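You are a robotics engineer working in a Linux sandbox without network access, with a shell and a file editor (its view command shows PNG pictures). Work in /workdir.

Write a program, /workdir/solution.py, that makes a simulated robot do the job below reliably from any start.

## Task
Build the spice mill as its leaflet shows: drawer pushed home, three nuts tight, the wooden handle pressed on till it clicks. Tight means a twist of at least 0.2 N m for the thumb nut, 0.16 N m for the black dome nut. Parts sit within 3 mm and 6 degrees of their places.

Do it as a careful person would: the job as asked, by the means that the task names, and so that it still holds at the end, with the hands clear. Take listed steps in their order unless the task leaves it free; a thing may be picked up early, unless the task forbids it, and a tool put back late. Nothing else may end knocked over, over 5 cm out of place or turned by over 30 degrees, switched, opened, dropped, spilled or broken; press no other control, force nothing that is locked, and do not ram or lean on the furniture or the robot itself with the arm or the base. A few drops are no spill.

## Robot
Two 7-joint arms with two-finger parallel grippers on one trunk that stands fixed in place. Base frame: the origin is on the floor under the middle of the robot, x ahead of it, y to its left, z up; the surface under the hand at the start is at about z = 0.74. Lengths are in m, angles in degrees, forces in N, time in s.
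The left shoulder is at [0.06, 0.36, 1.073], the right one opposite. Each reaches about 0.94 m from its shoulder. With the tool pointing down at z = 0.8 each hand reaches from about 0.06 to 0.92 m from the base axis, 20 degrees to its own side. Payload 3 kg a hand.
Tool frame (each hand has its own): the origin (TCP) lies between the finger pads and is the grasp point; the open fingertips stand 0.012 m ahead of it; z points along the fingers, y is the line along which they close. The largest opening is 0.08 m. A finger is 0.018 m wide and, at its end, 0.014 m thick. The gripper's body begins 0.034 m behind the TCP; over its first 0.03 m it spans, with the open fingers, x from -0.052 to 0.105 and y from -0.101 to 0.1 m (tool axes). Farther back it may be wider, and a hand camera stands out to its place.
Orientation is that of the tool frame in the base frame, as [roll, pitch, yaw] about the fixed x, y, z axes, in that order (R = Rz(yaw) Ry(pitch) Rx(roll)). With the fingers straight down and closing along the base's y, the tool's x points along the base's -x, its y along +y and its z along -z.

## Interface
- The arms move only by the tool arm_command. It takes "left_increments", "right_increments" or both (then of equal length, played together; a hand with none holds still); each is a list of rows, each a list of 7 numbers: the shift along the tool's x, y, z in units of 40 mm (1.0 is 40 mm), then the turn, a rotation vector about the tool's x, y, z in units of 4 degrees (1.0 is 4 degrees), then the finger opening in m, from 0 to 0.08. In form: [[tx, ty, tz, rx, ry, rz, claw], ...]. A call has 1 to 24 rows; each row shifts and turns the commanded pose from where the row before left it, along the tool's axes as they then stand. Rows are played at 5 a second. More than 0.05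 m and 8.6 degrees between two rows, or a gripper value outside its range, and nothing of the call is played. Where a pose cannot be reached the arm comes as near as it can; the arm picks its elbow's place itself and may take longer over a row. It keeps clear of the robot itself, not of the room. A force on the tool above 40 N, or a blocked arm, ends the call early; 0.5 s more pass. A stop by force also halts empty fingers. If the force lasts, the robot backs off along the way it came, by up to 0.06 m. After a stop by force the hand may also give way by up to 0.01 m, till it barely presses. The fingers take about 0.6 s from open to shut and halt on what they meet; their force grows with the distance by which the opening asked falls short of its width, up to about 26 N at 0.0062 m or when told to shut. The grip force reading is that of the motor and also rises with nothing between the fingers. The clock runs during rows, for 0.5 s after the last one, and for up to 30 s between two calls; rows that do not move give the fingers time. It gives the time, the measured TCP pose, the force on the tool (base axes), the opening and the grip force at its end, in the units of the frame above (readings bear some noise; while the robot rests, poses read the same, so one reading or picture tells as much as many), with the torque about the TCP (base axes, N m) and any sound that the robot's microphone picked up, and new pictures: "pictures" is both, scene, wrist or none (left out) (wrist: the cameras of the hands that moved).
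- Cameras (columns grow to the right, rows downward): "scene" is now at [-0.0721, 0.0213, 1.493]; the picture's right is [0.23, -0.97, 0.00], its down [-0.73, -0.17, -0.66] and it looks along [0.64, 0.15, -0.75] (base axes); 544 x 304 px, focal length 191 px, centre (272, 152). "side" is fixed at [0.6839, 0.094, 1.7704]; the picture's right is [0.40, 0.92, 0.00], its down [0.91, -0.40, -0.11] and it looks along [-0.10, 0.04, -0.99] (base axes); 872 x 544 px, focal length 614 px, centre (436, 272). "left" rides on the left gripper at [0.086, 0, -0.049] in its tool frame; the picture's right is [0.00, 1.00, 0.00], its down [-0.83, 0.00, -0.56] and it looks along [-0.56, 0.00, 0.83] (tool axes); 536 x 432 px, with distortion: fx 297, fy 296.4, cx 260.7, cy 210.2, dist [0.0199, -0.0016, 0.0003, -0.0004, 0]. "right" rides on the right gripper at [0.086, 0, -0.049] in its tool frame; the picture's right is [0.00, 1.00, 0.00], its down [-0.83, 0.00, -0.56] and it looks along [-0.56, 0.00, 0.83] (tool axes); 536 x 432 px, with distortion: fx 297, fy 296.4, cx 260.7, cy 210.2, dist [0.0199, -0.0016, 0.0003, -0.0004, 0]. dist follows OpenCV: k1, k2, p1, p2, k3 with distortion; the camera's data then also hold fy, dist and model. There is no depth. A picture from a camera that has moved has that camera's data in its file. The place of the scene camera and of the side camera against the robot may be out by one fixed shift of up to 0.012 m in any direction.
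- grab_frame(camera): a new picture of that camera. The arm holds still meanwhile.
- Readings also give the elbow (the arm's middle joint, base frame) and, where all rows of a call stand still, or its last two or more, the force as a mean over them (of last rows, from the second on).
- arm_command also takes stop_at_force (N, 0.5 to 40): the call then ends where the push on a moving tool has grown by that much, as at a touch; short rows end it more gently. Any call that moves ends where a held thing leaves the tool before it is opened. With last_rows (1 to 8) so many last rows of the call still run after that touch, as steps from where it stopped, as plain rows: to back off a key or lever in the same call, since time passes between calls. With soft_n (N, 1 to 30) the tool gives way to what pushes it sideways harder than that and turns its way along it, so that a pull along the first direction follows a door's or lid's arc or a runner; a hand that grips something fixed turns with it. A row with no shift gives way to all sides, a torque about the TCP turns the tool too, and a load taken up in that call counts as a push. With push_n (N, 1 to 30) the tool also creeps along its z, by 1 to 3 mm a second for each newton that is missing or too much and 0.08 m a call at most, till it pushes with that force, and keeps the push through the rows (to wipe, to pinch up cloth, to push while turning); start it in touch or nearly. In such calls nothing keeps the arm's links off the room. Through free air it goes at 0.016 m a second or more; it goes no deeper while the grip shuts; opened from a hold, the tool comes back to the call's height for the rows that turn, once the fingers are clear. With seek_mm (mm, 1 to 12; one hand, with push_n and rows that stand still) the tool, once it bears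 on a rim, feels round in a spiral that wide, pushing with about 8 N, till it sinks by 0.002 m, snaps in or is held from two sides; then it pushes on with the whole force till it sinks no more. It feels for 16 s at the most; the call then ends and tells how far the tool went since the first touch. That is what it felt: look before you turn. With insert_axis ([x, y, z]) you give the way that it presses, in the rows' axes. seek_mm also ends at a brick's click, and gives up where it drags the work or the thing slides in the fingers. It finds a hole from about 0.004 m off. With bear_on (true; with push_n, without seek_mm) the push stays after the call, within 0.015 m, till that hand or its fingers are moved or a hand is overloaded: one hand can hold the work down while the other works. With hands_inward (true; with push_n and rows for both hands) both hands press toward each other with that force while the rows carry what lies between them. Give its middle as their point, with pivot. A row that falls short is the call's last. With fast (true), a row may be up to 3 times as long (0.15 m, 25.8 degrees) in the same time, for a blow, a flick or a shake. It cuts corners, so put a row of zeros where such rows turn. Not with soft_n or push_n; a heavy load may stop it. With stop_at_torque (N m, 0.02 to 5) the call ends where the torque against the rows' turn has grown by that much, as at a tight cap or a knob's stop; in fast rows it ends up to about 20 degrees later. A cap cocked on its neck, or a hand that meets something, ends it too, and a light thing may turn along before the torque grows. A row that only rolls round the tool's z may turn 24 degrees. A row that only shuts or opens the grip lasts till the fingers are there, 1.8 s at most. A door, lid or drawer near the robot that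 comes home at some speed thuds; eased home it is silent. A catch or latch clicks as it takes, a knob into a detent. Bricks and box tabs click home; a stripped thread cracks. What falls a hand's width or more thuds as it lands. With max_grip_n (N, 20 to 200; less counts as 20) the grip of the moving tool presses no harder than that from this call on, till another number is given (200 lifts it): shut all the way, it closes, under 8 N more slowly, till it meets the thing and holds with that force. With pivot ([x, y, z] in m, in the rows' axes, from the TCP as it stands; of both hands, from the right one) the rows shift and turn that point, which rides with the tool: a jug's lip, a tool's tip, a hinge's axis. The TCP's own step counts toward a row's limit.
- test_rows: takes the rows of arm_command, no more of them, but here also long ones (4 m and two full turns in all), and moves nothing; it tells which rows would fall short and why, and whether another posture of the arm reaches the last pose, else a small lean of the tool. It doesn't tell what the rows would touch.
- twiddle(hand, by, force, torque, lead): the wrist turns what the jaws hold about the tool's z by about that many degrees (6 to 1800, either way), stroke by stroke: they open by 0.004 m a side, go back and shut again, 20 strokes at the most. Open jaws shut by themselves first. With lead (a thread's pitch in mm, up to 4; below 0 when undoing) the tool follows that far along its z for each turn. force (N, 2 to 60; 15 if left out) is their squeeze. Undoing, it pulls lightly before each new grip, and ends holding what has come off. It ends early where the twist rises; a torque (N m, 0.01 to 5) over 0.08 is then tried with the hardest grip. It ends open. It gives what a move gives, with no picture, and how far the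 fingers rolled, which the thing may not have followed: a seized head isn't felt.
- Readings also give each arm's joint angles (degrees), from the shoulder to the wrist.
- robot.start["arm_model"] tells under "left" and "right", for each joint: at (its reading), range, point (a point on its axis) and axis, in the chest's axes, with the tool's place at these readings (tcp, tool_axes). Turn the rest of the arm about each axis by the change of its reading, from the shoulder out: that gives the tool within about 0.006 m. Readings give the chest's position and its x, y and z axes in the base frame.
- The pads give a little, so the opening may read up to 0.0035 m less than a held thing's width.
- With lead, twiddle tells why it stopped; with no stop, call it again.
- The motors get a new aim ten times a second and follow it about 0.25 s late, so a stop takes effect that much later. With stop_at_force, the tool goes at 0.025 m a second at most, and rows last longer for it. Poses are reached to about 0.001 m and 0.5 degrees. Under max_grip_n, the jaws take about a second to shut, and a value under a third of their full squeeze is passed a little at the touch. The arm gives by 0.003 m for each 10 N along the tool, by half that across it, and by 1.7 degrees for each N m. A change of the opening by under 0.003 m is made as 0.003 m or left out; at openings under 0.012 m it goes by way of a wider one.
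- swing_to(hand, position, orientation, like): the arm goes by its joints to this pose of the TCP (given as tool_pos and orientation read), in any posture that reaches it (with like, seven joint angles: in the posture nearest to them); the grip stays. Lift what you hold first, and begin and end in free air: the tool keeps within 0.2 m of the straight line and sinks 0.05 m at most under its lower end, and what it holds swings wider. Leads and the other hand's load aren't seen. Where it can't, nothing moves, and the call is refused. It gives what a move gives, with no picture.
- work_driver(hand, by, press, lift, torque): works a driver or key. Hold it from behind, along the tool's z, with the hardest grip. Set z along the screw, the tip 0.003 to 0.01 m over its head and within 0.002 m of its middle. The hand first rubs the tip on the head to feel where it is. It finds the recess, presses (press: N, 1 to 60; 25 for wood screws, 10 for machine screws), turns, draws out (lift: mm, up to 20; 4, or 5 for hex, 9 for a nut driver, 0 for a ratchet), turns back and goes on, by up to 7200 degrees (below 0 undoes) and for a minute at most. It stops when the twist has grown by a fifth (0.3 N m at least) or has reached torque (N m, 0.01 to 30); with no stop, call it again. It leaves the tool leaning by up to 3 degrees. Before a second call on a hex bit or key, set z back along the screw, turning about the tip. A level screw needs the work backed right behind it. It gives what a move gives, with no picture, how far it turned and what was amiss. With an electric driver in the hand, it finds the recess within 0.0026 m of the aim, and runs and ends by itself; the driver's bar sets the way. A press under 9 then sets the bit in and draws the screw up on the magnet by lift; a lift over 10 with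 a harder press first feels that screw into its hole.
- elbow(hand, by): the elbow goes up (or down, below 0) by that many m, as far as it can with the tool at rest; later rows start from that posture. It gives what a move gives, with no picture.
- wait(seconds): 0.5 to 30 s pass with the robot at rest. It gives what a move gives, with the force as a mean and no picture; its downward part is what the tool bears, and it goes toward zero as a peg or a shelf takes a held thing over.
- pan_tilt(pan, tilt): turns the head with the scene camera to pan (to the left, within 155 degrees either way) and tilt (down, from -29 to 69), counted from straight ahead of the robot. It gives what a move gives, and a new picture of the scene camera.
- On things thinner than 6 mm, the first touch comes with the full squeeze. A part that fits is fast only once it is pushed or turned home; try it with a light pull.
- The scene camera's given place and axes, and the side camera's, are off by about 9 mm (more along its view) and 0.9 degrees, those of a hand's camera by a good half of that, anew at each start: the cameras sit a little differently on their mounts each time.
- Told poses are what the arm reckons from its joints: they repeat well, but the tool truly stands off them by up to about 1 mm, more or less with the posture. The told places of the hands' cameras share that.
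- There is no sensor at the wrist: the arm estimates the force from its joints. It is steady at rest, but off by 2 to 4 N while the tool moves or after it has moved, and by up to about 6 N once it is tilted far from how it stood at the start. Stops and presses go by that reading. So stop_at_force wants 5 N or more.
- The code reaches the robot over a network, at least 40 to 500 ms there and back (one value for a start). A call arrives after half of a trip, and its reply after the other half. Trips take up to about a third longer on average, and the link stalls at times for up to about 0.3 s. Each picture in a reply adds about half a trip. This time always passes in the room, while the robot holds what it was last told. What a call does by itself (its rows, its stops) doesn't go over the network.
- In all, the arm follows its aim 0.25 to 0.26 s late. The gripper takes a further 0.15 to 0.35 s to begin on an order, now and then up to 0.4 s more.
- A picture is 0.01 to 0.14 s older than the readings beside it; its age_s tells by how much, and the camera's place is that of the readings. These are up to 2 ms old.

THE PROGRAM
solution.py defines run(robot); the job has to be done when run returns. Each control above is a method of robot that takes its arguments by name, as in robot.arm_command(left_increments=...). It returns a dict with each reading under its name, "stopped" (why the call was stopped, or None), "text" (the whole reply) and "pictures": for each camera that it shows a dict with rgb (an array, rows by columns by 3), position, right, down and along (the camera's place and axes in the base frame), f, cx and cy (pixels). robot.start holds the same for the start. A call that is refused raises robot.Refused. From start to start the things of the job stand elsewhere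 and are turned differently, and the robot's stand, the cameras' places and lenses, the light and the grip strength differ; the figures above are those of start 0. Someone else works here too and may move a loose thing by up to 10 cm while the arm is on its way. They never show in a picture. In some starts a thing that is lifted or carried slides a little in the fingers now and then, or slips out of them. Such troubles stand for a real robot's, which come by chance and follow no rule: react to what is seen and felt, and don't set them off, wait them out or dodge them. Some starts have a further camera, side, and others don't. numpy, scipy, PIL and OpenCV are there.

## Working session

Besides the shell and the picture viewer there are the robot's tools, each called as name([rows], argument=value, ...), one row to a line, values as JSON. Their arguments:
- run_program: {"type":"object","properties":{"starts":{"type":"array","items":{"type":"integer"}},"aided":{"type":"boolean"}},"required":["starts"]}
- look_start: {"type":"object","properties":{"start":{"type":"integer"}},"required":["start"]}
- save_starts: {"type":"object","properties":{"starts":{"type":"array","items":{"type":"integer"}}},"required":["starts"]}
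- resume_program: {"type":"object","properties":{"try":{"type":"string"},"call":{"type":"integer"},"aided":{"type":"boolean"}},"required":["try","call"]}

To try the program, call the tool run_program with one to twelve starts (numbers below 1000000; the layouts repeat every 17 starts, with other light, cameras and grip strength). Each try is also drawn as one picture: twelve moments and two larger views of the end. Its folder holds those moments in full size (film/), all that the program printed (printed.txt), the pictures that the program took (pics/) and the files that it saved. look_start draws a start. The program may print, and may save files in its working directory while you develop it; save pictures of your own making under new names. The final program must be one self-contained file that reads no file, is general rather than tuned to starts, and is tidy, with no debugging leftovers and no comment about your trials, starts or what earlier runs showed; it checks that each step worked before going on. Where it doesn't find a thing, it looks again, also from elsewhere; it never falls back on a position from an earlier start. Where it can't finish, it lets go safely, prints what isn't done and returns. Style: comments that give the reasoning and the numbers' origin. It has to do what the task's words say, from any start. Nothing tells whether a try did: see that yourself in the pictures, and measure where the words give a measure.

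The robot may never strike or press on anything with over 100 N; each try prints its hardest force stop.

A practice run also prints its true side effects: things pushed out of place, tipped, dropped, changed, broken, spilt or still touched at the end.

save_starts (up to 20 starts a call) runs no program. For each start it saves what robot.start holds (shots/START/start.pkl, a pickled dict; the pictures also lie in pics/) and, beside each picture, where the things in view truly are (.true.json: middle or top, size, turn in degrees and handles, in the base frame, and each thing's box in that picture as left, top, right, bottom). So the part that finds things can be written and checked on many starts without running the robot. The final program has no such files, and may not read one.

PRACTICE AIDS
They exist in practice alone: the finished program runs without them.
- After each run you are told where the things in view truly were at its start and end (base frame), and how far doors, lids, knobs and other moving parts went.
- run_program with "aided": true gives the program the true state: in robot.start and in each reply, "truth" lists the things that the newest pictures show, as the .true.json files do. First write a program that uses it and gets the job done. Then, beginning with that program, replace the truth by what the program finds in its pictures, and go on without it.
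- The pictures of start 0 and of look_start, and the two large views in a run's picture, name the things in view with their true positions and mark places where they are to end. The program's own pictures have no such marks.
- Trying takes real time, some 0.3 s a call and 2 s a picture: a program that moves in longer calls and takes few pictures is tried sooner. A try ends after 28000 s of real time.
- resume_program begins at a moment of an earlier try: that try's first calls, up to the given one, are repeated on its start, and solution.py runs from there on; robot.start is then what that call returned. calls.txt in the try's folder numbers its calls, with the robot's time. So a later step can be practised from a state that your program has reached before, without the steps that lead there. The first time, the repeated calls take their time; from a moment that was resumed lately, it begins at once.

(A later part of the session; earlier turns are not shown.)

```bash
cd /workdir && cat src/e_view.py src/e_wfit.py src/e_xfind.py
```

```text
# ---------------------------------------------------------------------------
# Pictures.
# ---------------------------------------------------------------------------

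def blur(picture, sigma):
    return cv2.GaussianBlur(picture, (0, 0), sigma)


def sample(picture, pixels, method=cv2.INTER_LINEAR):
    if not pixels.size:
        return np.zeros(pixels.shape[:-1] + picture.shape[2:])
    return cv2.remap(picture, pixels.astype(np.float32), None, method)


def warp(picture, homography, shape, method=cv2.INTER_LINEAR):
    return cv2.warpPerspective(picture, homography, shape[::-1], flags=method | cv2.WARP_INVERSE_MAP)


def likeness(colour, mean, spread):
    """From 0 to 1: how much a colour is that of a material rather than the table's."""
    own, table = (1 / (1 + (((colour - np.float32(m)) / np.float32(s)) ** 2).sum(-1) ** 2 / 25)
                  for m, s in ((mean, spread), BARE))
    return own * own / (own + table)


def doubled(normals):
    x, y = np.moveaxis(normals, -1, 0)
    return np.stack([x * x - y * y, 2 * x * y], -1)


CAMERA = mm(86, 0, -49) @ ry(-34.1) @ rz(90)   # in the tool's frame, as the task gives it
SURVEYED = (0.15, -0.6), (1.05, 0.75)   # corners of what the arms can reach and see


class Grid:
    """Square cells on the table, rows along x and columns along y."""

    def __init__(self, low, high, cell):
        self.low, self.cell = np.array(low, float), cell
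        self.shape = tuple(int(n) for n in np.ceil((np.array(high) - low) / cell))

    def index(self, points):
        cells = np.rint((points[..., :2] - self.low) / self.cell).astype(np.intp)
        return np.clip(cells[..., 0], 0, self.shape[0] - 1), np.clip(cells[..., 1], 0, self.shape[1] - 1)

    def points(self, rows, columns, z=TABLE):
        return np.stack(np.broadcast_arrays(self.low[0] + rows * self.cell, self.low[1] + columns * self.cell, z), -1)


class View:
    """A hand camera's picture, freed of distortion."""

    def __init__(self, picture, arm):
        axes = np.c_[picture["right"], picture["down"], picture["along"]]
        self.arm, self.told = arm, pose(picture["position"], Rotation.from_matrix(axes).as_matrix())
        # The told centre counts from the picture's corner, not from the first pixel's middle.
        self.lens = np.array([[picture["f"], 0, picture["cx"] - 0.5],
                              [0, picture.get("fy", picture["f"]), picture["cy"] - 0.5], [0, 0, 1]])
        rgb = np.asarray(picture["rgb"], np.float32)
        maps = cv2.initUndistortRectifyMap(self.lens, np.array(picture.get("dist", [0] * 5), float), None,
                                           self.lens, rgb.shape[1::-1], cv2.CV_32FC1)
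        self.rgb = np.maximum(cv2.remap(rgb, *maps, cv2.INTER_CUBIC, borderMode=cv2.BORDER_REPLICATE), 0)
        self.clear = cv2.remap(np.ones(rgb.shape[:2], np.uint8), *maps, cv2.INTER_NEAREST)
        for box in fingers(round(arm.opening / MM)).solids:
            corners = self.project(np.array(list(product(*zip(box.low, box.high)))), inv(CAMERA @ arm.mount))
            cv2.fillConvexPoly(self.clear, cv2.convexHull(np.rint(corners).astype(np.int32)), 0)
        self.clear = cv2.erode(self.clear, np.ones((7, 7)), borderValue=0)

    @property
    def pose(self):
        return self.told @ self.arm.mount

    @property
    def eye(self):
        return self.pose[:3, 3]

    @cached_property
    def log(self):
        """Logarithms of the brightness, of red to green and of blue to green."""
        r, g, b = np.log(cv2.split(blur(self.rgb, 0.7) + 4))
        return np.dstack([(r + g + b) / 3, r - g, b - g])

    @cached_property
    def colour(self):
        """The same against the table's, which takes out exposure, colour cast and shade."""
        colour = self.log - np.float32([0, *self.arm.cast])
        wood = norm(colour[..., 1:], axis=2) < 0.07
        colour[..., 0] -= np.median(colour[..., 0][wood] if wood.mean() > 0.02 else colour[..., 0])
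        # Shade is lit by the table, so it is the warmer the darker it is.
        return colour + colour[..., :1] * np.float32([0, 0.14, -0.17])

    @cached_property
    def bare(self):
        """Pixels that have about the table's colour, in light or shade.  Some planks are warmer; paper is cooler."""
        light, red, blue = cv2.split(blur(self.colour, 2))
        return self.clear & (light > -1.5) & (np.hypot(red - 0.012, 0.6 * blue + 0.015) < 0.075 + 0.05 * np.clip(-light, 0, 1))

    @cached_property
    def ridges(self):
        """Edges as vectors of twice their normal's angle, about 1 long for faint and strong ones alike."""
        r, g, b = cv2.split(self.rgb / np.exp(np.float32([self.arm.cast[0], 0, self.arm.cast[1]])))
        light, xx, yy, xy = blur((r + g + b) / 3, 0.9), 0, 0, 0
        # Grain and shadows change the brightness alone, so a change of colour counts for more.
        for channel, least in (light, 0.015), (blur(r - g, 1.3), 0.003), (blur(b - g, 1.3), 0.005):
            dx, dy = (cv2.Sobel(channel, -1, a, 1 - a, scale=1 / 8) for a in (1, 0))
            noise = 2 * np.median(dx * dx + dy * dy) + (least * light) ** 2
            xx, yy, xy = xx + dx * dx / noise, yy + dy * dy / noise, xy + dx * dy / noise
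        return np.dstack([xx - yy, 2 * xy]) / (1.5 * blur(xx + yy, 2) + 3)[..., None]

    @cached_property
    def pattern(self):
        """Light and dark at half size, with the same contrast wherever there is any."""
        light = blur(self.log[..., 0], 1.5)[::2, ::2]
        light -= blur(light, 4)
        return light / np.sqrt(blur(light ** 2, 4) + 0.02 ** 2) * self.clear[::2, ::2]

    def shows(self, points):
        return sample(self.clear, self.project(points)[None], cv2.INTER_NEAREST)[0] > 0

    def project(self, points, into=None):
        p = apply(inv(self.pose) if into is None else into, points) @ self.lens.T
        return p[..., :2] / np.maximum(p[..., 2:], 1e-3)

    def plane(self, grid, z):
        """The homography from a grid's columns and rows at a height to the pixels."""
        return self.lens @ inv(self.pose)[:3] @ [[0, grid.cell, grid.low[0]], [grid.cell, 0, grid.low[1]], [0, 0, z], [0, 0, 1]]

    def from_above(self, picture, grid, z=TABLE, method=cv2.INTER_LINEAR):
        """The picture as it falls on a level plane."""
        return warp(picture, self.plane(grid, z), grid.shape, method)


def calibrate(arm, views):
    """Finds how the camera sits on the hand: only then does the table's grain coincide in all views."""
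    arm.cast = np.median([view.log[..., 1:] for view in views], (0, 1, 2))
    for cell, sigma in (6, 5), (4, 2.5), (2, 1), (2, 0.7):
        grid = Grid(*SURVEYED, cell * MM)
        light = [view.colour[..., 0] for view in views]
        grain = [np.tanh((blur(each, sigma) - blur(each, 3 * sigma)) / 0.15) for each in light]
        seen = np.array([view.from_above(cv2.erode(view.bare, np.ones((9, 9))), grid) for view in views], "f")
        seen *= seen.sum(0) > 1

        def misfit(mount):
            arm.mount = mount
            maps = np.array([view.from_above(each, grid) for view, each in zip(views, grain)])
            return seen * (maps - (seen * maps).sum(0) / np.maximum(seen.sum(0), 1))

        for _ in range(4):
            mount, steps = arm.mount, np.diag([0.5, 0.5, 0.5, 1.5, 1.5, 1.5]) * sigma * MM
            error = misfit(mount)
            # Patches that disagree are things of the table's colour standing on it.
            unrest = blur((error ** 2).sum(0), 3) / (blur(seen.sum(0), 3) + 1e-6)
            weight = (seen / (1 + (unrest / np.median(unrest[seen.any(0)])) ** 2))[seen > 0]
            slopes = np.array([(misfit(mount @ twist(d)) - misfit(mount @ twist(-d)))[seen > 0] / 2 for d in steps])
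            change = np.linalg.solve(slopes * weight @ slopes.T + 1e-6 * np.eye(6), -slopes * weight @ error[seen > 0])
            arm.mount = mount @ twist(change @ steps)
# ---------------------------------------------------------------------------
# Measuring: a thing's pose is changed until its edges lie on the pictures'.
# ---------------------------------------------------------------------------

def hidden(points, eye, things):
    """Which of the points the things hide from the eye."""
    covered = np.zeros(len(points), bool)
    for thing in things:
        p, e = np.split(apply(inv(thing.pose), np.vstack([points, eye])), [-1])
        way = unit(e - p) + 1e-9
        a, b = (thing.shape.low - p) / way, (thing.shape.high - p) / way
        enter, leave = np.maximum(np.minimum(a, b).max(1), 0.8 * MM), np.maximum(a, b).min(1)
        k = (enter < leave) & ~covered
        if k.any():
            depth = enter[k, None] + (leave - enter)[k, None] * np.linspace(0, 1, 32) ** 1.5
            covered[k] = (thing.shape.distance(p[k, None] + depth[..., None] * way[k, None], 0.1 * MM) < -0.03 * MM).any(1)
    return covered


def edges_toward(thing, eye):
    """The thing's sharp edges and the rims of its curved faces: points, and steps along them."""
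    curved = thing.shape.curved
    sight = unit(apply(inv(thing.pose), eye[None]) - curved[:, :3])
    along = np.cross(sight, curved[:, 3:])
    rim = np.abs((sight * curved[:, 3:]).sum(1)) < np.radians(3) * norm(along, axis=1)
    rows = np.vstack([thing.shape.edges, np.c_[curved[rim, :3], unit(along[rim])]])
    return np.c_[apply(thing.pose, rows[:, :3]), rows[:, 3:] @ thing.pose[:3, :3].T * thing.shape.step]


def skin_toward(thing, eye):
    """Points of the faces that are turned to the eye, and their colours' numbers."""
    skin = thing.shape.skin
    points = apply(thing.pose, skin[:, :3])
    facing = (unit(eye - points) * (skin[:, 3:6] @ thing.pose[:3, :3].T)).sum(1) > 0.4
    facing &= skin[:, 6] < len(COLOURS)
    return points[facing], skin[facing, 6].astype(int)


class Outline:
    """The edges of some things that a view should show."""

    def __init__(self, things, view, others):
        rows = np.vstack([edges_toward(thing, view.eye) for thing in things])
        rows = rows[view.shows(rows[:, :3])]
        rows = rows[~hidden(rows[:, :3], view.eye, [*things, *others])]
        along = view.project(rows[:, :3] + rows[:, 3:]) - view.project(rows[:, :3])
        self.view, self.points, self.normals = view, rows[:, :3], unit(along[:, ::-1] * [1, -1])
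        self.weights = np.minimum(norm(along, axis=1), 4)   # the pixels that each point stands for

    def strength(self, pixels, k=slice(None)):
        return (sample(self.view.ridges, pixels, cv2.INTER_CUBIC) * doubled(self.normals[k])).sum(-1)

    def support(self, changes):
        """The length of edge in the picture that each change of pose would explain."""
        every = 1 + len(self.points) // 150
        k = slice(None, None, every)
        return every * np.clip(self.strength(self.view.project(apply(changes, self.points[k])), k), 0, 1) @ self.weights[k]

    def offsets(self, pixels, reach):
        """How far along each normal the picture's edge lies, and how clear it is."""
        steps = np.arange(-reach, reach + 0.1, 0.25)[:, None]
        strength = self.strength(pixels + steps[..., None] * self.normals)
        best = np.argmax(strength * np.exp(-0.5 * (steps / reach) ** 2), 0)
        peak = np.take_along_axis(strength, best[None], 0)[0]
        return steps[best, 0], np.clip(peak - 0.15, 0, 0.7) * (np.abs(steps[best, 0]) < reach)


SCATTER = np.vstack([np.zeros(6), np.random.default_rng(0).normal(size=(299, 6))])


def fit(things, views, doubt, others=(), axes=np.eye(3)):
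    """Moves the things as one onto their edges.  `doubt` is how far off they
    may be along and about the axes, in mm and degrees."""
    frame = pose(apply(things[0].pose, things[0].shape.middle[None])[0], axes)
    scale = np.r_[np.multiply(doubt[:3], MM), np.radians(doubt[3:])]
    poses, x = [thing.pose for thing in things], np.zeros(6)

    def change(x):
        return frame @ twist(x * scale) @ inv(frame)

    def outlines():
        for thing, T in zip(things, poses):
            thing.pose = change(x) @ T
        return [each for each in (Outline(things, view, others) for view in views) if len(each.points)], inv(change(x))

    seen, undo = outlines()
    if not seen:
        return
    length = sum(each.weights.sum() for each in seen)
    for breadth in 1, 0.4, 0.15:
        trials = x + breadth * SCATTER
        merit = sum(each.support(change(trials) @ undo) for each in seen) / length - 0.004 * (trials ** 2).sum(1)
        x = trials[np.argmax(merit)]
    seen, undo = outlines()
    for reach in 3, 2.5, 2, 1.5, 1.5:
        normal, pull = np.eye(6), -x
        nudged = change(x + np.vstack([np.zeros(6), 0.01 * np.eye(6)])) @ undo
        for each in seen:
            pixels = each.view.project(apply(nudged, each.points))
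            slopes = ((pixels[1:] - pixels[0]) * each.normals).sum(-1) / 0.01
            offset, clarity = each.offsets(pixels[0], reach)
            # About ten pixels of an edge make one measurement that is good to a pixel.
            weight = each.weights * clarity / 5 / (1 + (2 * offset / reach) ** 2)
            normal, pull = normal + slopes * weight @ slopes.T, pull + slopes * weight @ offset
        x = x + np.linalg.solve(normal, pull)
    for thing, T in zip(things, poses):
        thing.pose = change(x) @ T


CONVINCING = 0.2   # parts score 0.3 to 0.8; knots, shadows and print stay under this


def evidence(thing, views, others=()):
    """From 0 to 1: how well the views bear out the thing's edges and each of its colours."""
    edge, length, alike, count = 0, 0, np.zeros(len(COLOURS)), np.zeros(len(COLOURS))
    for view in views:
        outline = Outline([thing], view, others)
        edge, length = edge + outline.support(np.eye(4)[None])[0], length + outline.weights.sum()
        points, colours = skin_toward(thing, view.eye)
        seen = view.shows(points) & ~hidden(points, view.eye, [thing, *others])
        means, spreads = np.array(list(COLOURS.values()))[colours[seen]].swapaxes(0, 1)
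        np.add.at(alike, colours[seen], likeness(sample(view.colour, view.project(points[seen])[None])[0], means, spreads))
        np.add.at(count, colours[seen], 1)
    weight = np.minimum(count, 30)   # a small knob tells as much as a long wall
    return edge / (length + 30) * (weight @ (alike / np.maximum(count, 1))) / (weight.sum() + 1)


def openness(case, views):
    """Votes that the case's +x is its open end.  The opening shows the grey floor between walnut
    walls; the closed end is as red in the middle as at its sides."""
    wall = np.array(list(product([72], (-38, -10, 10, 38), (18, 24, 30)))) * MM
    votes = 0
    for view, end in product(views, (1, -1)):
        points = apply(case.pose, wall * [end, 1, 1])
        facing = end * unit(view.eye - points.mean(0)) @ case.pose[:3, 0]
        if facing > 0.25 and view.shows(points).all():
            red = np.median(sample(blur(view.colour, 1), view.project(points)[None])[0, :, 1].reshape(4, 3), 1)
            votes += end * facing * np.sign(red[[0, 3]].mean() - red[1:3].mean() - 0.2)
    return votes
# ---------------------------------------------------------------------------
# Finding.  The views are laid over each other on level planes; a thing's edges
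# and colours coincide only on the plane at their own height.
# ---------------------------------------------------------------------------

def some(rows, number):
    return np.random.default_rng(0).permutation(rows)[:number]


def disc(radius):
    return (np.hypot(*np.ogrid[-int(radius):int(radius) + 1, -int(radius):int(radius) + 1]) <= radius).astype(np.uint8)


def heights(things, grid):
    """How far the things rise above the table in each cell."""
    top = np.zeros(grid.shape, np.float32)
    for thing in things:
        points = apply(thing.pose, thing.shape.dust)
        np.maximum.at(top, grid.index(points), (points[:, 2] - TABLE).astype(np.float32))
    return top


def overlap(a, b, depth=2 * MM):
    """Whether two things cannot both be where they are thought to be."""
    if norm(a.middle - b.middle) > a.shape.radius + b.shape.radius:
        return False
    small, large = sorted((a, b), key=lambda thing: thing.shape.radius)
    points = apply(inv(large.pose) @ small.pose, small.shape.skin[:, :3])
    return (large.shape.distance(points, MM) < -depth).mean() > 0.05


def nearest_views(views, thing, number=5):
    views = [view for view in views if view.shows(thing.middle[None])[0]]
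    return sorted(views, key=lambda view: norm(view.eye - thing.middle))[:number]


def template(kind, rest):
    """What shows of a part from above: its edges, its colours and a ring of table round it."""
    thing, eye = Thing(kind, rest), np.array([0, 0, 5.0])
    edges, (skin, colours) = edges_toward(thing, eye), skin_toward(thing, eye)
    edges = edges[(np.abs(unit(edges[:, 3:])[:, 2]) < 0.5) & ~hidden(edges[:, :3], eye, [thing])]
    skin = np.c_[skin, colours][~hidden(skin, eye, [thing])]
    ring = np.mgrid[-0.1:0.1:4 * MM, -0.1:0.1:4 * MM, :1].reshape(3, -1).T
    gap = norm(ring[:, None, :2] - apply(rest, kind.shape.skin[:, :3])[:, :2], axis=2).min(1)
    return (some(edges, 80), np.vstack([some(skin[skin[:, 3] == n], 24) for n in set(colours)]),
            some(ring[(gap > 7 * MM) & (gap < 16 * MM)], 32))


class Finder:
    LEVEL, WAYS, RIM = 4 * MM, 8, 56   # between planes; edge directions; cells round the grid

    def __init__(self, views, low, high):
        self.views, self.grid = views, Grid(low, high, 2 * MM)
        self.marks, self.layer, self.count = (lru_cache(None)(f) for f in (self.marks, self.layer, self.count))
        self.bare = self.total([view.bare for view in views], 0) > 0.25 * self.count(0)

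    def marks(self, view, feature):
        """Where a view shows a material, or an edge whose normal has a certain direction on the table."""
        if feature in COLOURS:
            marks = likeness(view.colour, *COLOURS[feature])
        else:
            angle = 2 * np.radians(yaw_of(view.pose) - feature * 180 / self.WAYS)
            marks = np.clip(view.ridges @ np.float32([np.cos(angle), np.sin(angle)]), 0, 1)
        return (255 * marks * view.clear).astype(np.uint8)

    def total(self, pictures, level):
        return sum(view.from_above(picture, self.grid, TABLE + level * self.LEVEL).astype(np.float32)
                   for view, picture in zip(self.views, pictures))

    def count(self, level):
        return self.total([view.clear for view in self.views], level) + 0.5

    def layer(self, level, feature):
        mean = self.total([self.marks(view, feature) for view in self.views], level) / self.count(level)
        return np.pad(mean.astype(np.uint16), self.RIM)

    def agreement(self, points, features, layer):
        """For each cell, the mean of the features at these points round it."""
        rows, columns = self.grid.shape
        total = np.zeros(self.grid.shape, np.uint16)
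        cells = np.rint(points / [self.grid.cell, self.grid.cell, self.LEVEL]).astype(int) + [self.RIM, self.RIM, 0]
        for (i, j, level), feature in zip(cells, features):
            total += layer(level, feature)[i:i + rows, j:j + columns]
        return total.astype(np.float32) / (255 * len(points))

    def guesses(self, kind, rest, covered):
        """The likeliest poses of a part in one way of lying, each with its merit and the bareness round it."""
        edges, skin, ring = template(kind, rest)
        bare = np.pad(255 * np.uint16(self.bare | cv2.dilate(covered, disc(7))), self.RIM)
        period = 360 if 1 < tilt_of(rest) < 179 else kind.period or 1
        best, best_yaw, best_alone = np.zeros((3, *self.grid.shape), np.float32)
        for yaw in np.arange(0, period, np.degrees(4 * MM / kind.shape.radius)):
            T, ways = rz(yaw), np.degrees(np.arctan2(edges[:, 4], edges[:, 3])) + yaw + 90
            # What looks like a part on the leaflet, the wall or another thing has no bare table round it.
            alone = np.clip(3 * self.agreement(apply(T, ring), ring, lambda *_: bare) - 1.25, 0.1, 1)
            merit = (alone * self.agreement(apply(T, edges[:, :3]), np.rint(ways * self.WAYS / 180) % self.WAYS, self.layer)
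                     * self.agreement(apply(T, skin[:, :3]), [list(COLOURS)[int(n)] for n in skin[:, 3]], self.layer))
            better = merit > best
            best[better], best_yaw[better], best_alone[better] = merit[better], yaw, alone[better]
        best[cv2.dilate(covered, disc(2)) > 0] = 0
        for _ in range(16):
            i, j = np.unravel_index(np.argmax(best), best.shape)
            yield best[i, j], best_alone[i, j], Thing(kind, shift(*self.grid.points(i, j)) @ rz(best_yaw[i, j]) @ rest)
            cv2.circle(best, (int(j), int(i)), 6, 0, -1)

    def find(self, kind, taken):
        """The candidate that the views bear out best and that is none of the things taken, or None."""
        covered = np.uint8(heights(taken, self.grid) > 0)
        guesses = sorted((guess for rest in kind.rests for guess in self.guesses(kind, rest, covered)), key=lambda g: -g[0])
        guesses = [(alone * evidence(thing, nearest_views(self.views, thing, 3), taken), alone, thing)
                   for merit, alone, thing in guesses[:24]
                   if merit > 0.4 * guesses[0][0] and not any(overlap(thing, other, 4 * MM) for other in taken)]
        best, found = CONVINCING, None
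        for _, alone, thing in sorted(guesses, key=lambda guess: -guess[0])[:3 + len(kind.rests)]:
            views = nearest_views(self.views, thing)
            fit([thing], views, kind.doubt, taken)
            merit = alone * evidence(thing, views, taken)
            if merit > best and not any(overlap(thing, other) for other in taken):
                best, found = merit, thing
        return found
```

```bash
cd /workdir && cat src/f_arm.py src/g_room.py
```

```text
# ---------------------------------------------------------------------------
# The arms.  Link lengths and joint ranges are those of robot.start["arm_model"].
# ---------------------------------------------------------------------------

UPPER_ARM = np.array([0.0825, 0, 0.316])
FOREARM = np.array([-0.0825, 0, 0.384])
WRIST, HAND = 0.088, 0.207
JOINT_RANGE = np.array([[-164, 164], [-99, 99], [-164, 164], [6, 174], [-164, 164], [-33, 179], [-209, 119]])

# Balls (x, y, z, radius in mm) that cover the links, by the frame they ride on.
BALLS = {
    0: [(0, 0, 130, 65), (0, 0, 210, 65)],
    1: [(-82, 0, -60, 65), (0, -55, 0, 62), (0, 55, 0, 62)],
    2: [(-82, 0, 90, 62), (-82, 0, 170, 62)],
    3: [(0, 55, -160, 48), (0, 85, -110, 35), (0, 90, -60, 38), (0, 80, 0, 55)],
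    4: [(0, 0, 0, 58), (-88, 0, -25, 55), (-88, 0, 25, 52)],
    5: [(0, 0, -135, 50), (0, -58, -120, 36), (0, 58, -120, 36)],
}
HAND_BALLS = np.array([(0, -55, -65, 55), (0, 55, -65, 55), (80, 0, -50, 35), (0, 0, -10, 35)]) * MM
COMPASS = unit(np.array([d for d in product((-1, 0, 1), (-1, 0, 1), (-1, 0)) if any(d)]))

# The gripper, from the task's figures and the hand cameras' view of the fingers.
PALM = Shape([Box((-28, 28), (-102, 102), (-100, -34)), Box((-52, -28), (-22, 22), (-100, -55)),
              Box((28, 68), (-12, 12), (-62, -34)), Box((68, 107), (-18, 18), (-72, -32))], step=6)
PALM_POINTS = np.vstack([PALM.skin[:, :3], PALM.edges[::2, :3]])
FINGER = [((-9, 9), (0, 14), (-6, 12)), ((-10, 10), (7, 21), (-15, -6)),
          ((-10, 10), (12, 27), (-24, -15)), ((-10, 10), (18, 33), (-34, -24))]


@lru_cache(None)
def fingers(opening):
    """The shape of both fingers at an opening in whole mm."""
    return Shape([Box(x, sorted(side * (opening / 2 + np.array(y))), z)
                  for x, y, z in FINGER for side in (-1, 1)], step=5)


def finger_points(opening):
    return fingers(round(opening / MM)).edges[:, :3]


def placed(balls, frame):
    centres = apply(frame, balls[:, :3])
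    return np.concatenate([centres, np.broadcast_to(balls[:, 3:], centres[..., :1].shape)], -1)


class Arm:
    def __init__(self, robot, side):
        self.robot, self.side, self.reading = robot, side, robot.start
        self.outward = 1 if side == "left" else -1
        # The left arm counts its odd joints the other way round.
        self.signs = np.where(np.arange(7) % 2, 1, -self.outward)
        self.tool, self.claw = self.read_tool, self.opening
        self.shoulder = np.zeros(3)
        self.shoulder = self.tool[:3, 3] - self.frames(self.joints)[-1][:3, 3]
        self.park = shift(0.3, 0.36 * self.outward, 1.15) @ DOWN
        self.park_joints = min(self.postures(self.park), key=self.strain)
        self.mount, self.cast = np.eye(4), None   # the camera's true place against its told one, and its colour cast
        self.cameras = []                         # its told places against the tool's
        self.load = self.grasp = None             # the thing held, and how
        self.exit = None                          # the way out of a tight place
        self.heard = False

    @property
    def read_tool(self):
        rotation = Rotation.from_euler("xyz", self.reading[self.side + "_orientation"], degrees=True)
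        return pose(self.reading[self.side + "_tool_pos"], rotation.as_matrix())

    @property
    def joints(self):
        return np.array(self.reading[self.side + "_joint angles"])

    @property
    def opening(self):
        return self.reading[self.side + "_gripper_width"]

    def frames(self, joints):
        """Upper arm, elbow before and after its joint, wrist likewise, and tool."""
        q = joints * self.signs
        frames = [shift(*self.shoulder) @ rz(q[..., 0]) @ ry(q[..., 1])]
        frames.append(frames[-1] @ rz(q[..., 2]) @ shift(*UPPER_ARM))
        frames.append(frames[-1] @ ry(q[..., 3]))
        frames.append(frames[-1] @ shift(*FOREARM) @ rz(q[..., 4]))
        frames.append(frames[-1] @ ry(q[..., 5]))
        frames.append(frames[-1] @ shift(-WRIST) @ rz(q[..., 6]) @ shift(z=HAND))
        return frames

    def balls(self, joints):
        frames = self.frames(joints)
        return np.concatenate([placed(np.array(balls) * MM, frames[k]) for k, balls in BALLS.items()], -2)

    def bulk(self, joints):
        return np.concatenate([self.balls(joints), placed(HAND_BALLS, self.frames(joints)[-1])], -2)

    def postures(self, tool):
        """All postures that reach a pose, in closed form for each angle of the last joint."""
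        q7 = np.arange(*JOINT_RANGE[6], 2.0) * self.signs[6]
        wrist = tool @ shift(z=-HAND) @ rz(-q7) @ shift(WRIST)
        reach = np.einsum("nji,nj->ni", wrist[:, :3, :3], wrist[:, :3, 3] - self.shoulder)
        a, b = norm(UPPER_ARM), norm(FOREARM)
        with np.errstate(invalid="ignore"):
            q4 = np.degrees(np.arccos(((reach ** 2).sum(1) - a * a - b * b) / (2 * a * b))
                            + np.arctan2(*UPPER_ARM[::2]) - np.arctan2(*FOREARM[::2]))
            along = (ry(-q4)[:, :3, :3] @ UPPER_ARM + FOREARM)[:, 2]
            half = np.degrees(np.arccos(along / np.hypot(reach[:, 0], reach[:, 2])))
        found = []
        for bend, flip in product((1, -1), repeat=2):
            q6 = np.degrees(np.arctan2(-reach[:, 0], reach[:, 2])) + bend * half
            x, y, _ = np.einsum("nij,nj->in", ry(q6)[:, :3, :3], reach)
            q5 = 180 - np.degrees(np.arctan2(y, x))
            R = wrist @ ry(-q6) @ rz(-q5) @ ry(-q4)
            q123 = np.degrees([np.arctan2(flip * R[:, 1, 2], flip * R[:, 0, 2]),
                               flip * np.arccos(np.clip(R[:, 2, 2], -1, 1)),
                               np.arctan2(flip * R[:, 2, 1], -flip * R[:, 2, 0])])
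            found.append(np.c_[q123.T, q4, q5, q6, q7] * self.signs)
        middle = JOINT_RANGE.mean(1)
        q = middle + wrap(np.vstack(found) - middle)
        # Rows need some play at each joint; at 26 degrees the elbow is straight.
        return q[(self.play(q) > 6).all(1) & (q[:, 3] > 42)]

    def follow(self, joints, tool):
        """For each of these postures the nearest that reaches the pose; NaN where none is near."""
        postures = np.vstack([self.postures(tool), np.full(7, 1e3)])
        nearest = postures[norm(joints[..., None, :] - postures, axis=-1).argmin(-1)]
        return np.where(np.abs(nearest - joints).max(-1, keepdims=True) < 60, nearest, np.nan)

    @staticmethod
    def play(joints):
        return np.minimum(joints - JOINT_RANGE[:, 0], JOINT_RANGE[:, 1] - joints)

    def strain(self, joints):
        """Small for an upright elbow that is well bent, and joints far from their ends."""
        ease = ((joints[..., [0, 2, 4]] / [90, 45, 140]) ** 2).sum(-1)
        cramp = (np.maximum(0, 1 - self.play(joints) / 25) ** 2).sum(-1)
        return ease + 2 * cramp + np.maximum(0, (70 - joints[..., 3]) / 20) ** 2

    def call(self, control, **arguments):
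        try:
            self.reading = getattr(self.robot, control)(**arguments)
        except self.robot.Refused as refusal:
            raise Trouble(f"the {self.side} arm refused: {refusal}") from None
        self.tool = self.read_tool
        self.heard |= any(word in str(self.reading.get("heard")) for word in ("snap", "click"))
        if self.load and self.opening < self.grasp.width / 2:
            name, self.load = self.load.name, None
            raise Trouble(f"the {name} slipped out of the fingers")
        return self.reading["stopped"]

    def swing(self, joints, tool):
        angles = Rotation.from_matrix(tool[:3, :3]).as_euler("xyz", degrees=True)
        if self.call("swing_to", hand=self.side, position=tool[:3, 3].tolist(), orientation=angles.tolist(), like=joints.tolist()):
            raise Trouble(f"the {self.side} arm's swing ended early: {self.reading['stopped']}")

    def rows(self, poses, **options):
        """Plays the steps from pose to pose; returns why they stopped, if they did."""
        steps = [inv(a) @ b for a, b in zip(poses, poses[1:])]
        rows = [[*(s[:3, 3] / 0.04).tolist(), *(np.degrees(rotvec(s)) / 4).tolist(), self.claw] for s in steps]
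        for first in range(0, len(rows), 24):
            if self.call("arm_command", **{self.side + "_increments": rows[first:first + 24]}, **options):
                return self.reading["stopped"]
        if apart(self.tool, poses[-1]) < 1.5 * MM:   # steps are truer than the reading, which is noisy
            self.tool = poses[-1]
        return None

    def line(self, goal, step=12 * MM, **options):
        start = self.tool
        count = 1 + int(max(apart(start, goal) / step, angle_of(inv(start) @ goal) / 5))
        return self.rows([between(start, goal, k / count) for k in range(count + 1)] + [goal], **options)

    def move(self, goal, step=12 * MM):
        """A straight move through free air."""
        if self.line(goal, step) or apart(self.tool, goal) > 8 * MM:
            raise Trouble(f"the {self.side} arm fell short of its aim: {self.reading['stopped']}")

    def feel(self, goal, step=2 * MM, force=6):
        """A slow move that ends at a touch; returns how far short of the goal it ended."""
        self.line(goal, step, stop_at_force=force)
        return apart(self.tool, goal)

    def grip(self, opening):
        if abs(opening - self.claw) > MM or abs(opening - self.opening) > 3 * MM:
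            self.claw = float(np.clip(opening, 0, 0.08))
            self.rows([self.tool] * 2)
        return self.opening

    def look(self):
        """A picture.  The camera's told place is steadier than the tool's, so it gives the tool's too."""
        view = View(self.robot.grab_frame(camera=self.side)["pictures"][self.side], self)
        offset = inv(self.read_tool @ CAMERA) @ view.told
        self.cameras.append(np.r_[offset[:3, 3], rotvec(offset)])
        self.tool = view.told @ inv(CAMERA @ twist(np.mean(self.cameras, 0)))
        return view
# ---------------------------------------------------------------------------
# The room, as a map of heights above the table.
# ---------------------------------------------------------------------------

GRID = Grid(*SURVEYED, 2 * MM)
CEILING = 0.27   # nothing on the table is taller; the hands start above this


def depths(view, views):
    """For each pixel the depth at which its pattern matches that of two or more neighbouring views, else 0."""
    near = sorted(views, key=lambda other: apart(other.pose, view.pose) + 0.3 * norm(other.pose[:3, 2] - view.pose[:3, 2]))[1:6]
    best, found, half = np.ones_like(view.pattern), np.zeros_like(view.pattern), np.diag([0.5, 0.5, 1])
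    for nearness in np.linspace(1 / 0.16, 1 / 0.6, 80):
        total = 0
        for other in near:
            T = inv(other.pose) @ view.pose
            homography = half @ other.lens @ (T[:3, :3] + np.outer(T[:3, 3], [0, 0, nearness])) @ inv(half @ view.lens)
            total = total + warp(other.pattern, homography, best.shape)
        match = blur(total * view.pattern, 5)
        found[match > best], best = 1 / nearness, np.maximum(match, best)
    return cv2.resize(cv2.erode(found, disc(4)), view.clear.shape[::-1], interpolation=cv2.INTER_NEAREST)


def scenery(views, things):
    """Where the table is, and the heights of all that is no part of the kit.
    The air is free wherever a camera saw through it, to the bare table or to a matched pattern."""
    known = cv2.dilate(np.uint8(heights(things, GRID) > 0), disc(10))
    bare, seen = (sum(view.from_above(getattr(view, mask), GRID).astype(int) for view in views) for mask in ("bare", "clear"))
    # Patches of the table's colour on other things are small, and so are knots and the gaps between planks.
    table = np.uint8(bare > 0.5 * seen) | known
    for change, radius in (cv2.MORPH_OPEN, 4), (cv2.MORPH_CLOSE, 6), (cv2.MORPH_OPEN, 12):
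        table = cv2.morphologyEx(table, change, disc(radius))
    labels = cv2.connectedComponents(table)[1]
    table = np.uint8(labels == np.bincount(labels[labels > 0]).argmax())
    top, points = np.full(GRID.shape, CEILING, np.float32), GRID.points(*np.indices(GRID.shape))
    for view in views:
        on_table = warp(table, inv(view.plane(GRID, TABLE)), view.clear.shape)
        free = depths(view, views) - 6 * MM if (view.clear > on_table).mean() > 0.2 else np.zeros(on_table.shape, "f")
        free = np.where(on_table, np.float32(cv2.erode(view.bare, disc(2))), free * view.clear)
        depth = np.float32((points - view.eye) @ view.pose[:3, 2])
        for z in np.arange(0, CEILING, 0.01):
            limit = view.from_above(free, GRID, TABLE + z, cv2.INTER_NEAREST)
            top[(limit > np.abs(depth + z * view.pose[2, 2])) & (top > z)] = z
    top[(table > 0) & (top < 0.05)] = 0
    top = cv2.dilate(top * (1 - known), disc(1)) * (1 - known)
    top[:int(np.median(table.argmax(0))) + 12] = 0   # between the robot and the table
    top[:, table.sum(0) < 0.1 / GRID.cell] = 2       # beside the table there may be a wall
    return table > 0, top


class Way:
    """How an arm gets to work: it swings to `hover`, arriving in the posture `joints`, and goes on straight to `tool`."""

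    def __init__(self, arm, joints, hover, tool, opening, cost):
        self.arm, self.joints, self.hover, self.tool, self.opening, self.cost = arm, joints, hover, tool, opening, cost


def cheapest(ways):
    return min(filter(None, ways), key=lambda way: way.cost, default=None)


class Relief:
    """Tests of what stays clear of the room and of the other arm.  Margins are in mm."""

    def __init__(self, top, arms, luck):
        top[0, np.abs(GRID.points(0, np.arange(GRID.shape[1]))[:, 1]) < 0.2] = 0.4   # the trunk
        self.top, self.luck = top, luck
        self.grown = lru_cache(None)(lambda margin: cv2.dilate(top, disc(margin * MM / GRID.cell + 0.5)))
        self.rivals = {arm: other.bulk(other.park_joints) for arm, other in (arms, arms[::-1])}

    def clears(self, points, beside, above):
        return (points[..., 2] - TABLE - above * MM > self.grown(beside)[GRID.index(points)]).all(-1)

    def clears_arm(self, arm, joints, hand=True):
        balls = arm.balls(np.nan_to_num(joints))
        skin = (balls[..., None, :3] + balls[..., None, 3:] * COMPASS).reshape(len(joints), -1, 3)
        own, rival = (arm.bulk(np.nan_to_num(joints)) if hand else balls)[:, :, None], self.rivals[arm]
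        gap = norm(own[..., :3] - rival[:, :3], axis=-1) - own[..., 3] - rival[:, 3]
        return np.isfinite(joints).all(1) & self.clears(skin, 20, 10) & (gap > 15 * MM).all((1, 2))

    def tightness(self, poses, opening):
        """A cost for how close the hand comes to things along the poses."""
        path = np.array([poses[0]] + [between(a, b, share) for a, b in zip(poses, poses[1:]) for share in (0.33, 0.67, 1)])
        tips, palm = (apply(path, points).reshape(-1, 3) for points in (finger_points(opening), PALM_POINTS))
        if not (self.clears(tips, 2, 0.3) and self.clears(palm, 4, 2.5)):
            return np.inf
        return np.dot([1.5, 1.5, 0.5], [not self.clears(*test) for test in ((tips, 6, 0.3), (palm, 10, 3), (palm, 20, 3))])

    def way(self, arm, poses, opening, cost=0.0, tool=None, hand=True):
        """The easiest way for an arm along the poses, or None.  It works at the last one, or else at `tool`."""
        cost += self.tightness(poses, opening)
        joints = arm.postures(poses[0]) if cost < np.inf else []
        if not len(joints):
            return None
        far = ((joints - arm.joints) ** 2).sum(1) / 250 ** 2
        best = np.argsort(arm.strain(joints) + far)[:24]
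        track = joints = joints[best]
        strain = np.zeros(len(joints))
        for T in poses:
            track = arm.follow(track, T)
            strain = np.where(self.clears_arm(arm, track, hand), np.maximum(strain, arm.strain(track)), np.inf)
            if strain.min() == np.inf:
                return None
        k = np.argmin(strain + far[best])
        return Way(arm, joints[k], poses[0], poses[-1] if tool is None else tool, opening, cost + strain[k] + far[best][k] + self.luck())

    def route(self, arm, joints, goal, body):
        """The lowest swing that is clear: the pose to rise to first, and the posture and pose in which it ends."""
        rises = (0, 0.025, 0.05, 0.08, 0.12, 0.17, 0.23)
        starts, ends = ([(arm.follow(q, shift(z=z) @ T) if z else q, shift(z=z) @ T, z) for z in rises]
                        for q, T in ((arm.joints, arm.tool), (joints, goal)))
        for margin, skip in (14, 0), (4, 8):   # the second round may leave a place that is tighter than the margins
            for (a, start, _), (b, end, _) in sorted(product(starts, ends), key=lambda pair: pair[0][2] + pair[1][2]):
                path = np.linspace(a, b, 50)
                if not self.clears_arm(arm, path[skip:]).all():
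                    continue
                tools = arm.frames(path)[-1]
                # swing_to refuses to stray by 0.2 m from the straight line or to sink by 0.05 m.
                stray = tools[:, :3, 3] - np.linspace(start[:3, 3], end[:3, 3], 50)
                if (norm(stray, axis=1).max() < 0.17 and tools[:, 2, 3].min() > min(start[2, 3], end[2, 3]) - 0.04
                        and self.clears(apply(tools, body), margin, 12).all()):
                    return start, b, end
        return None
```

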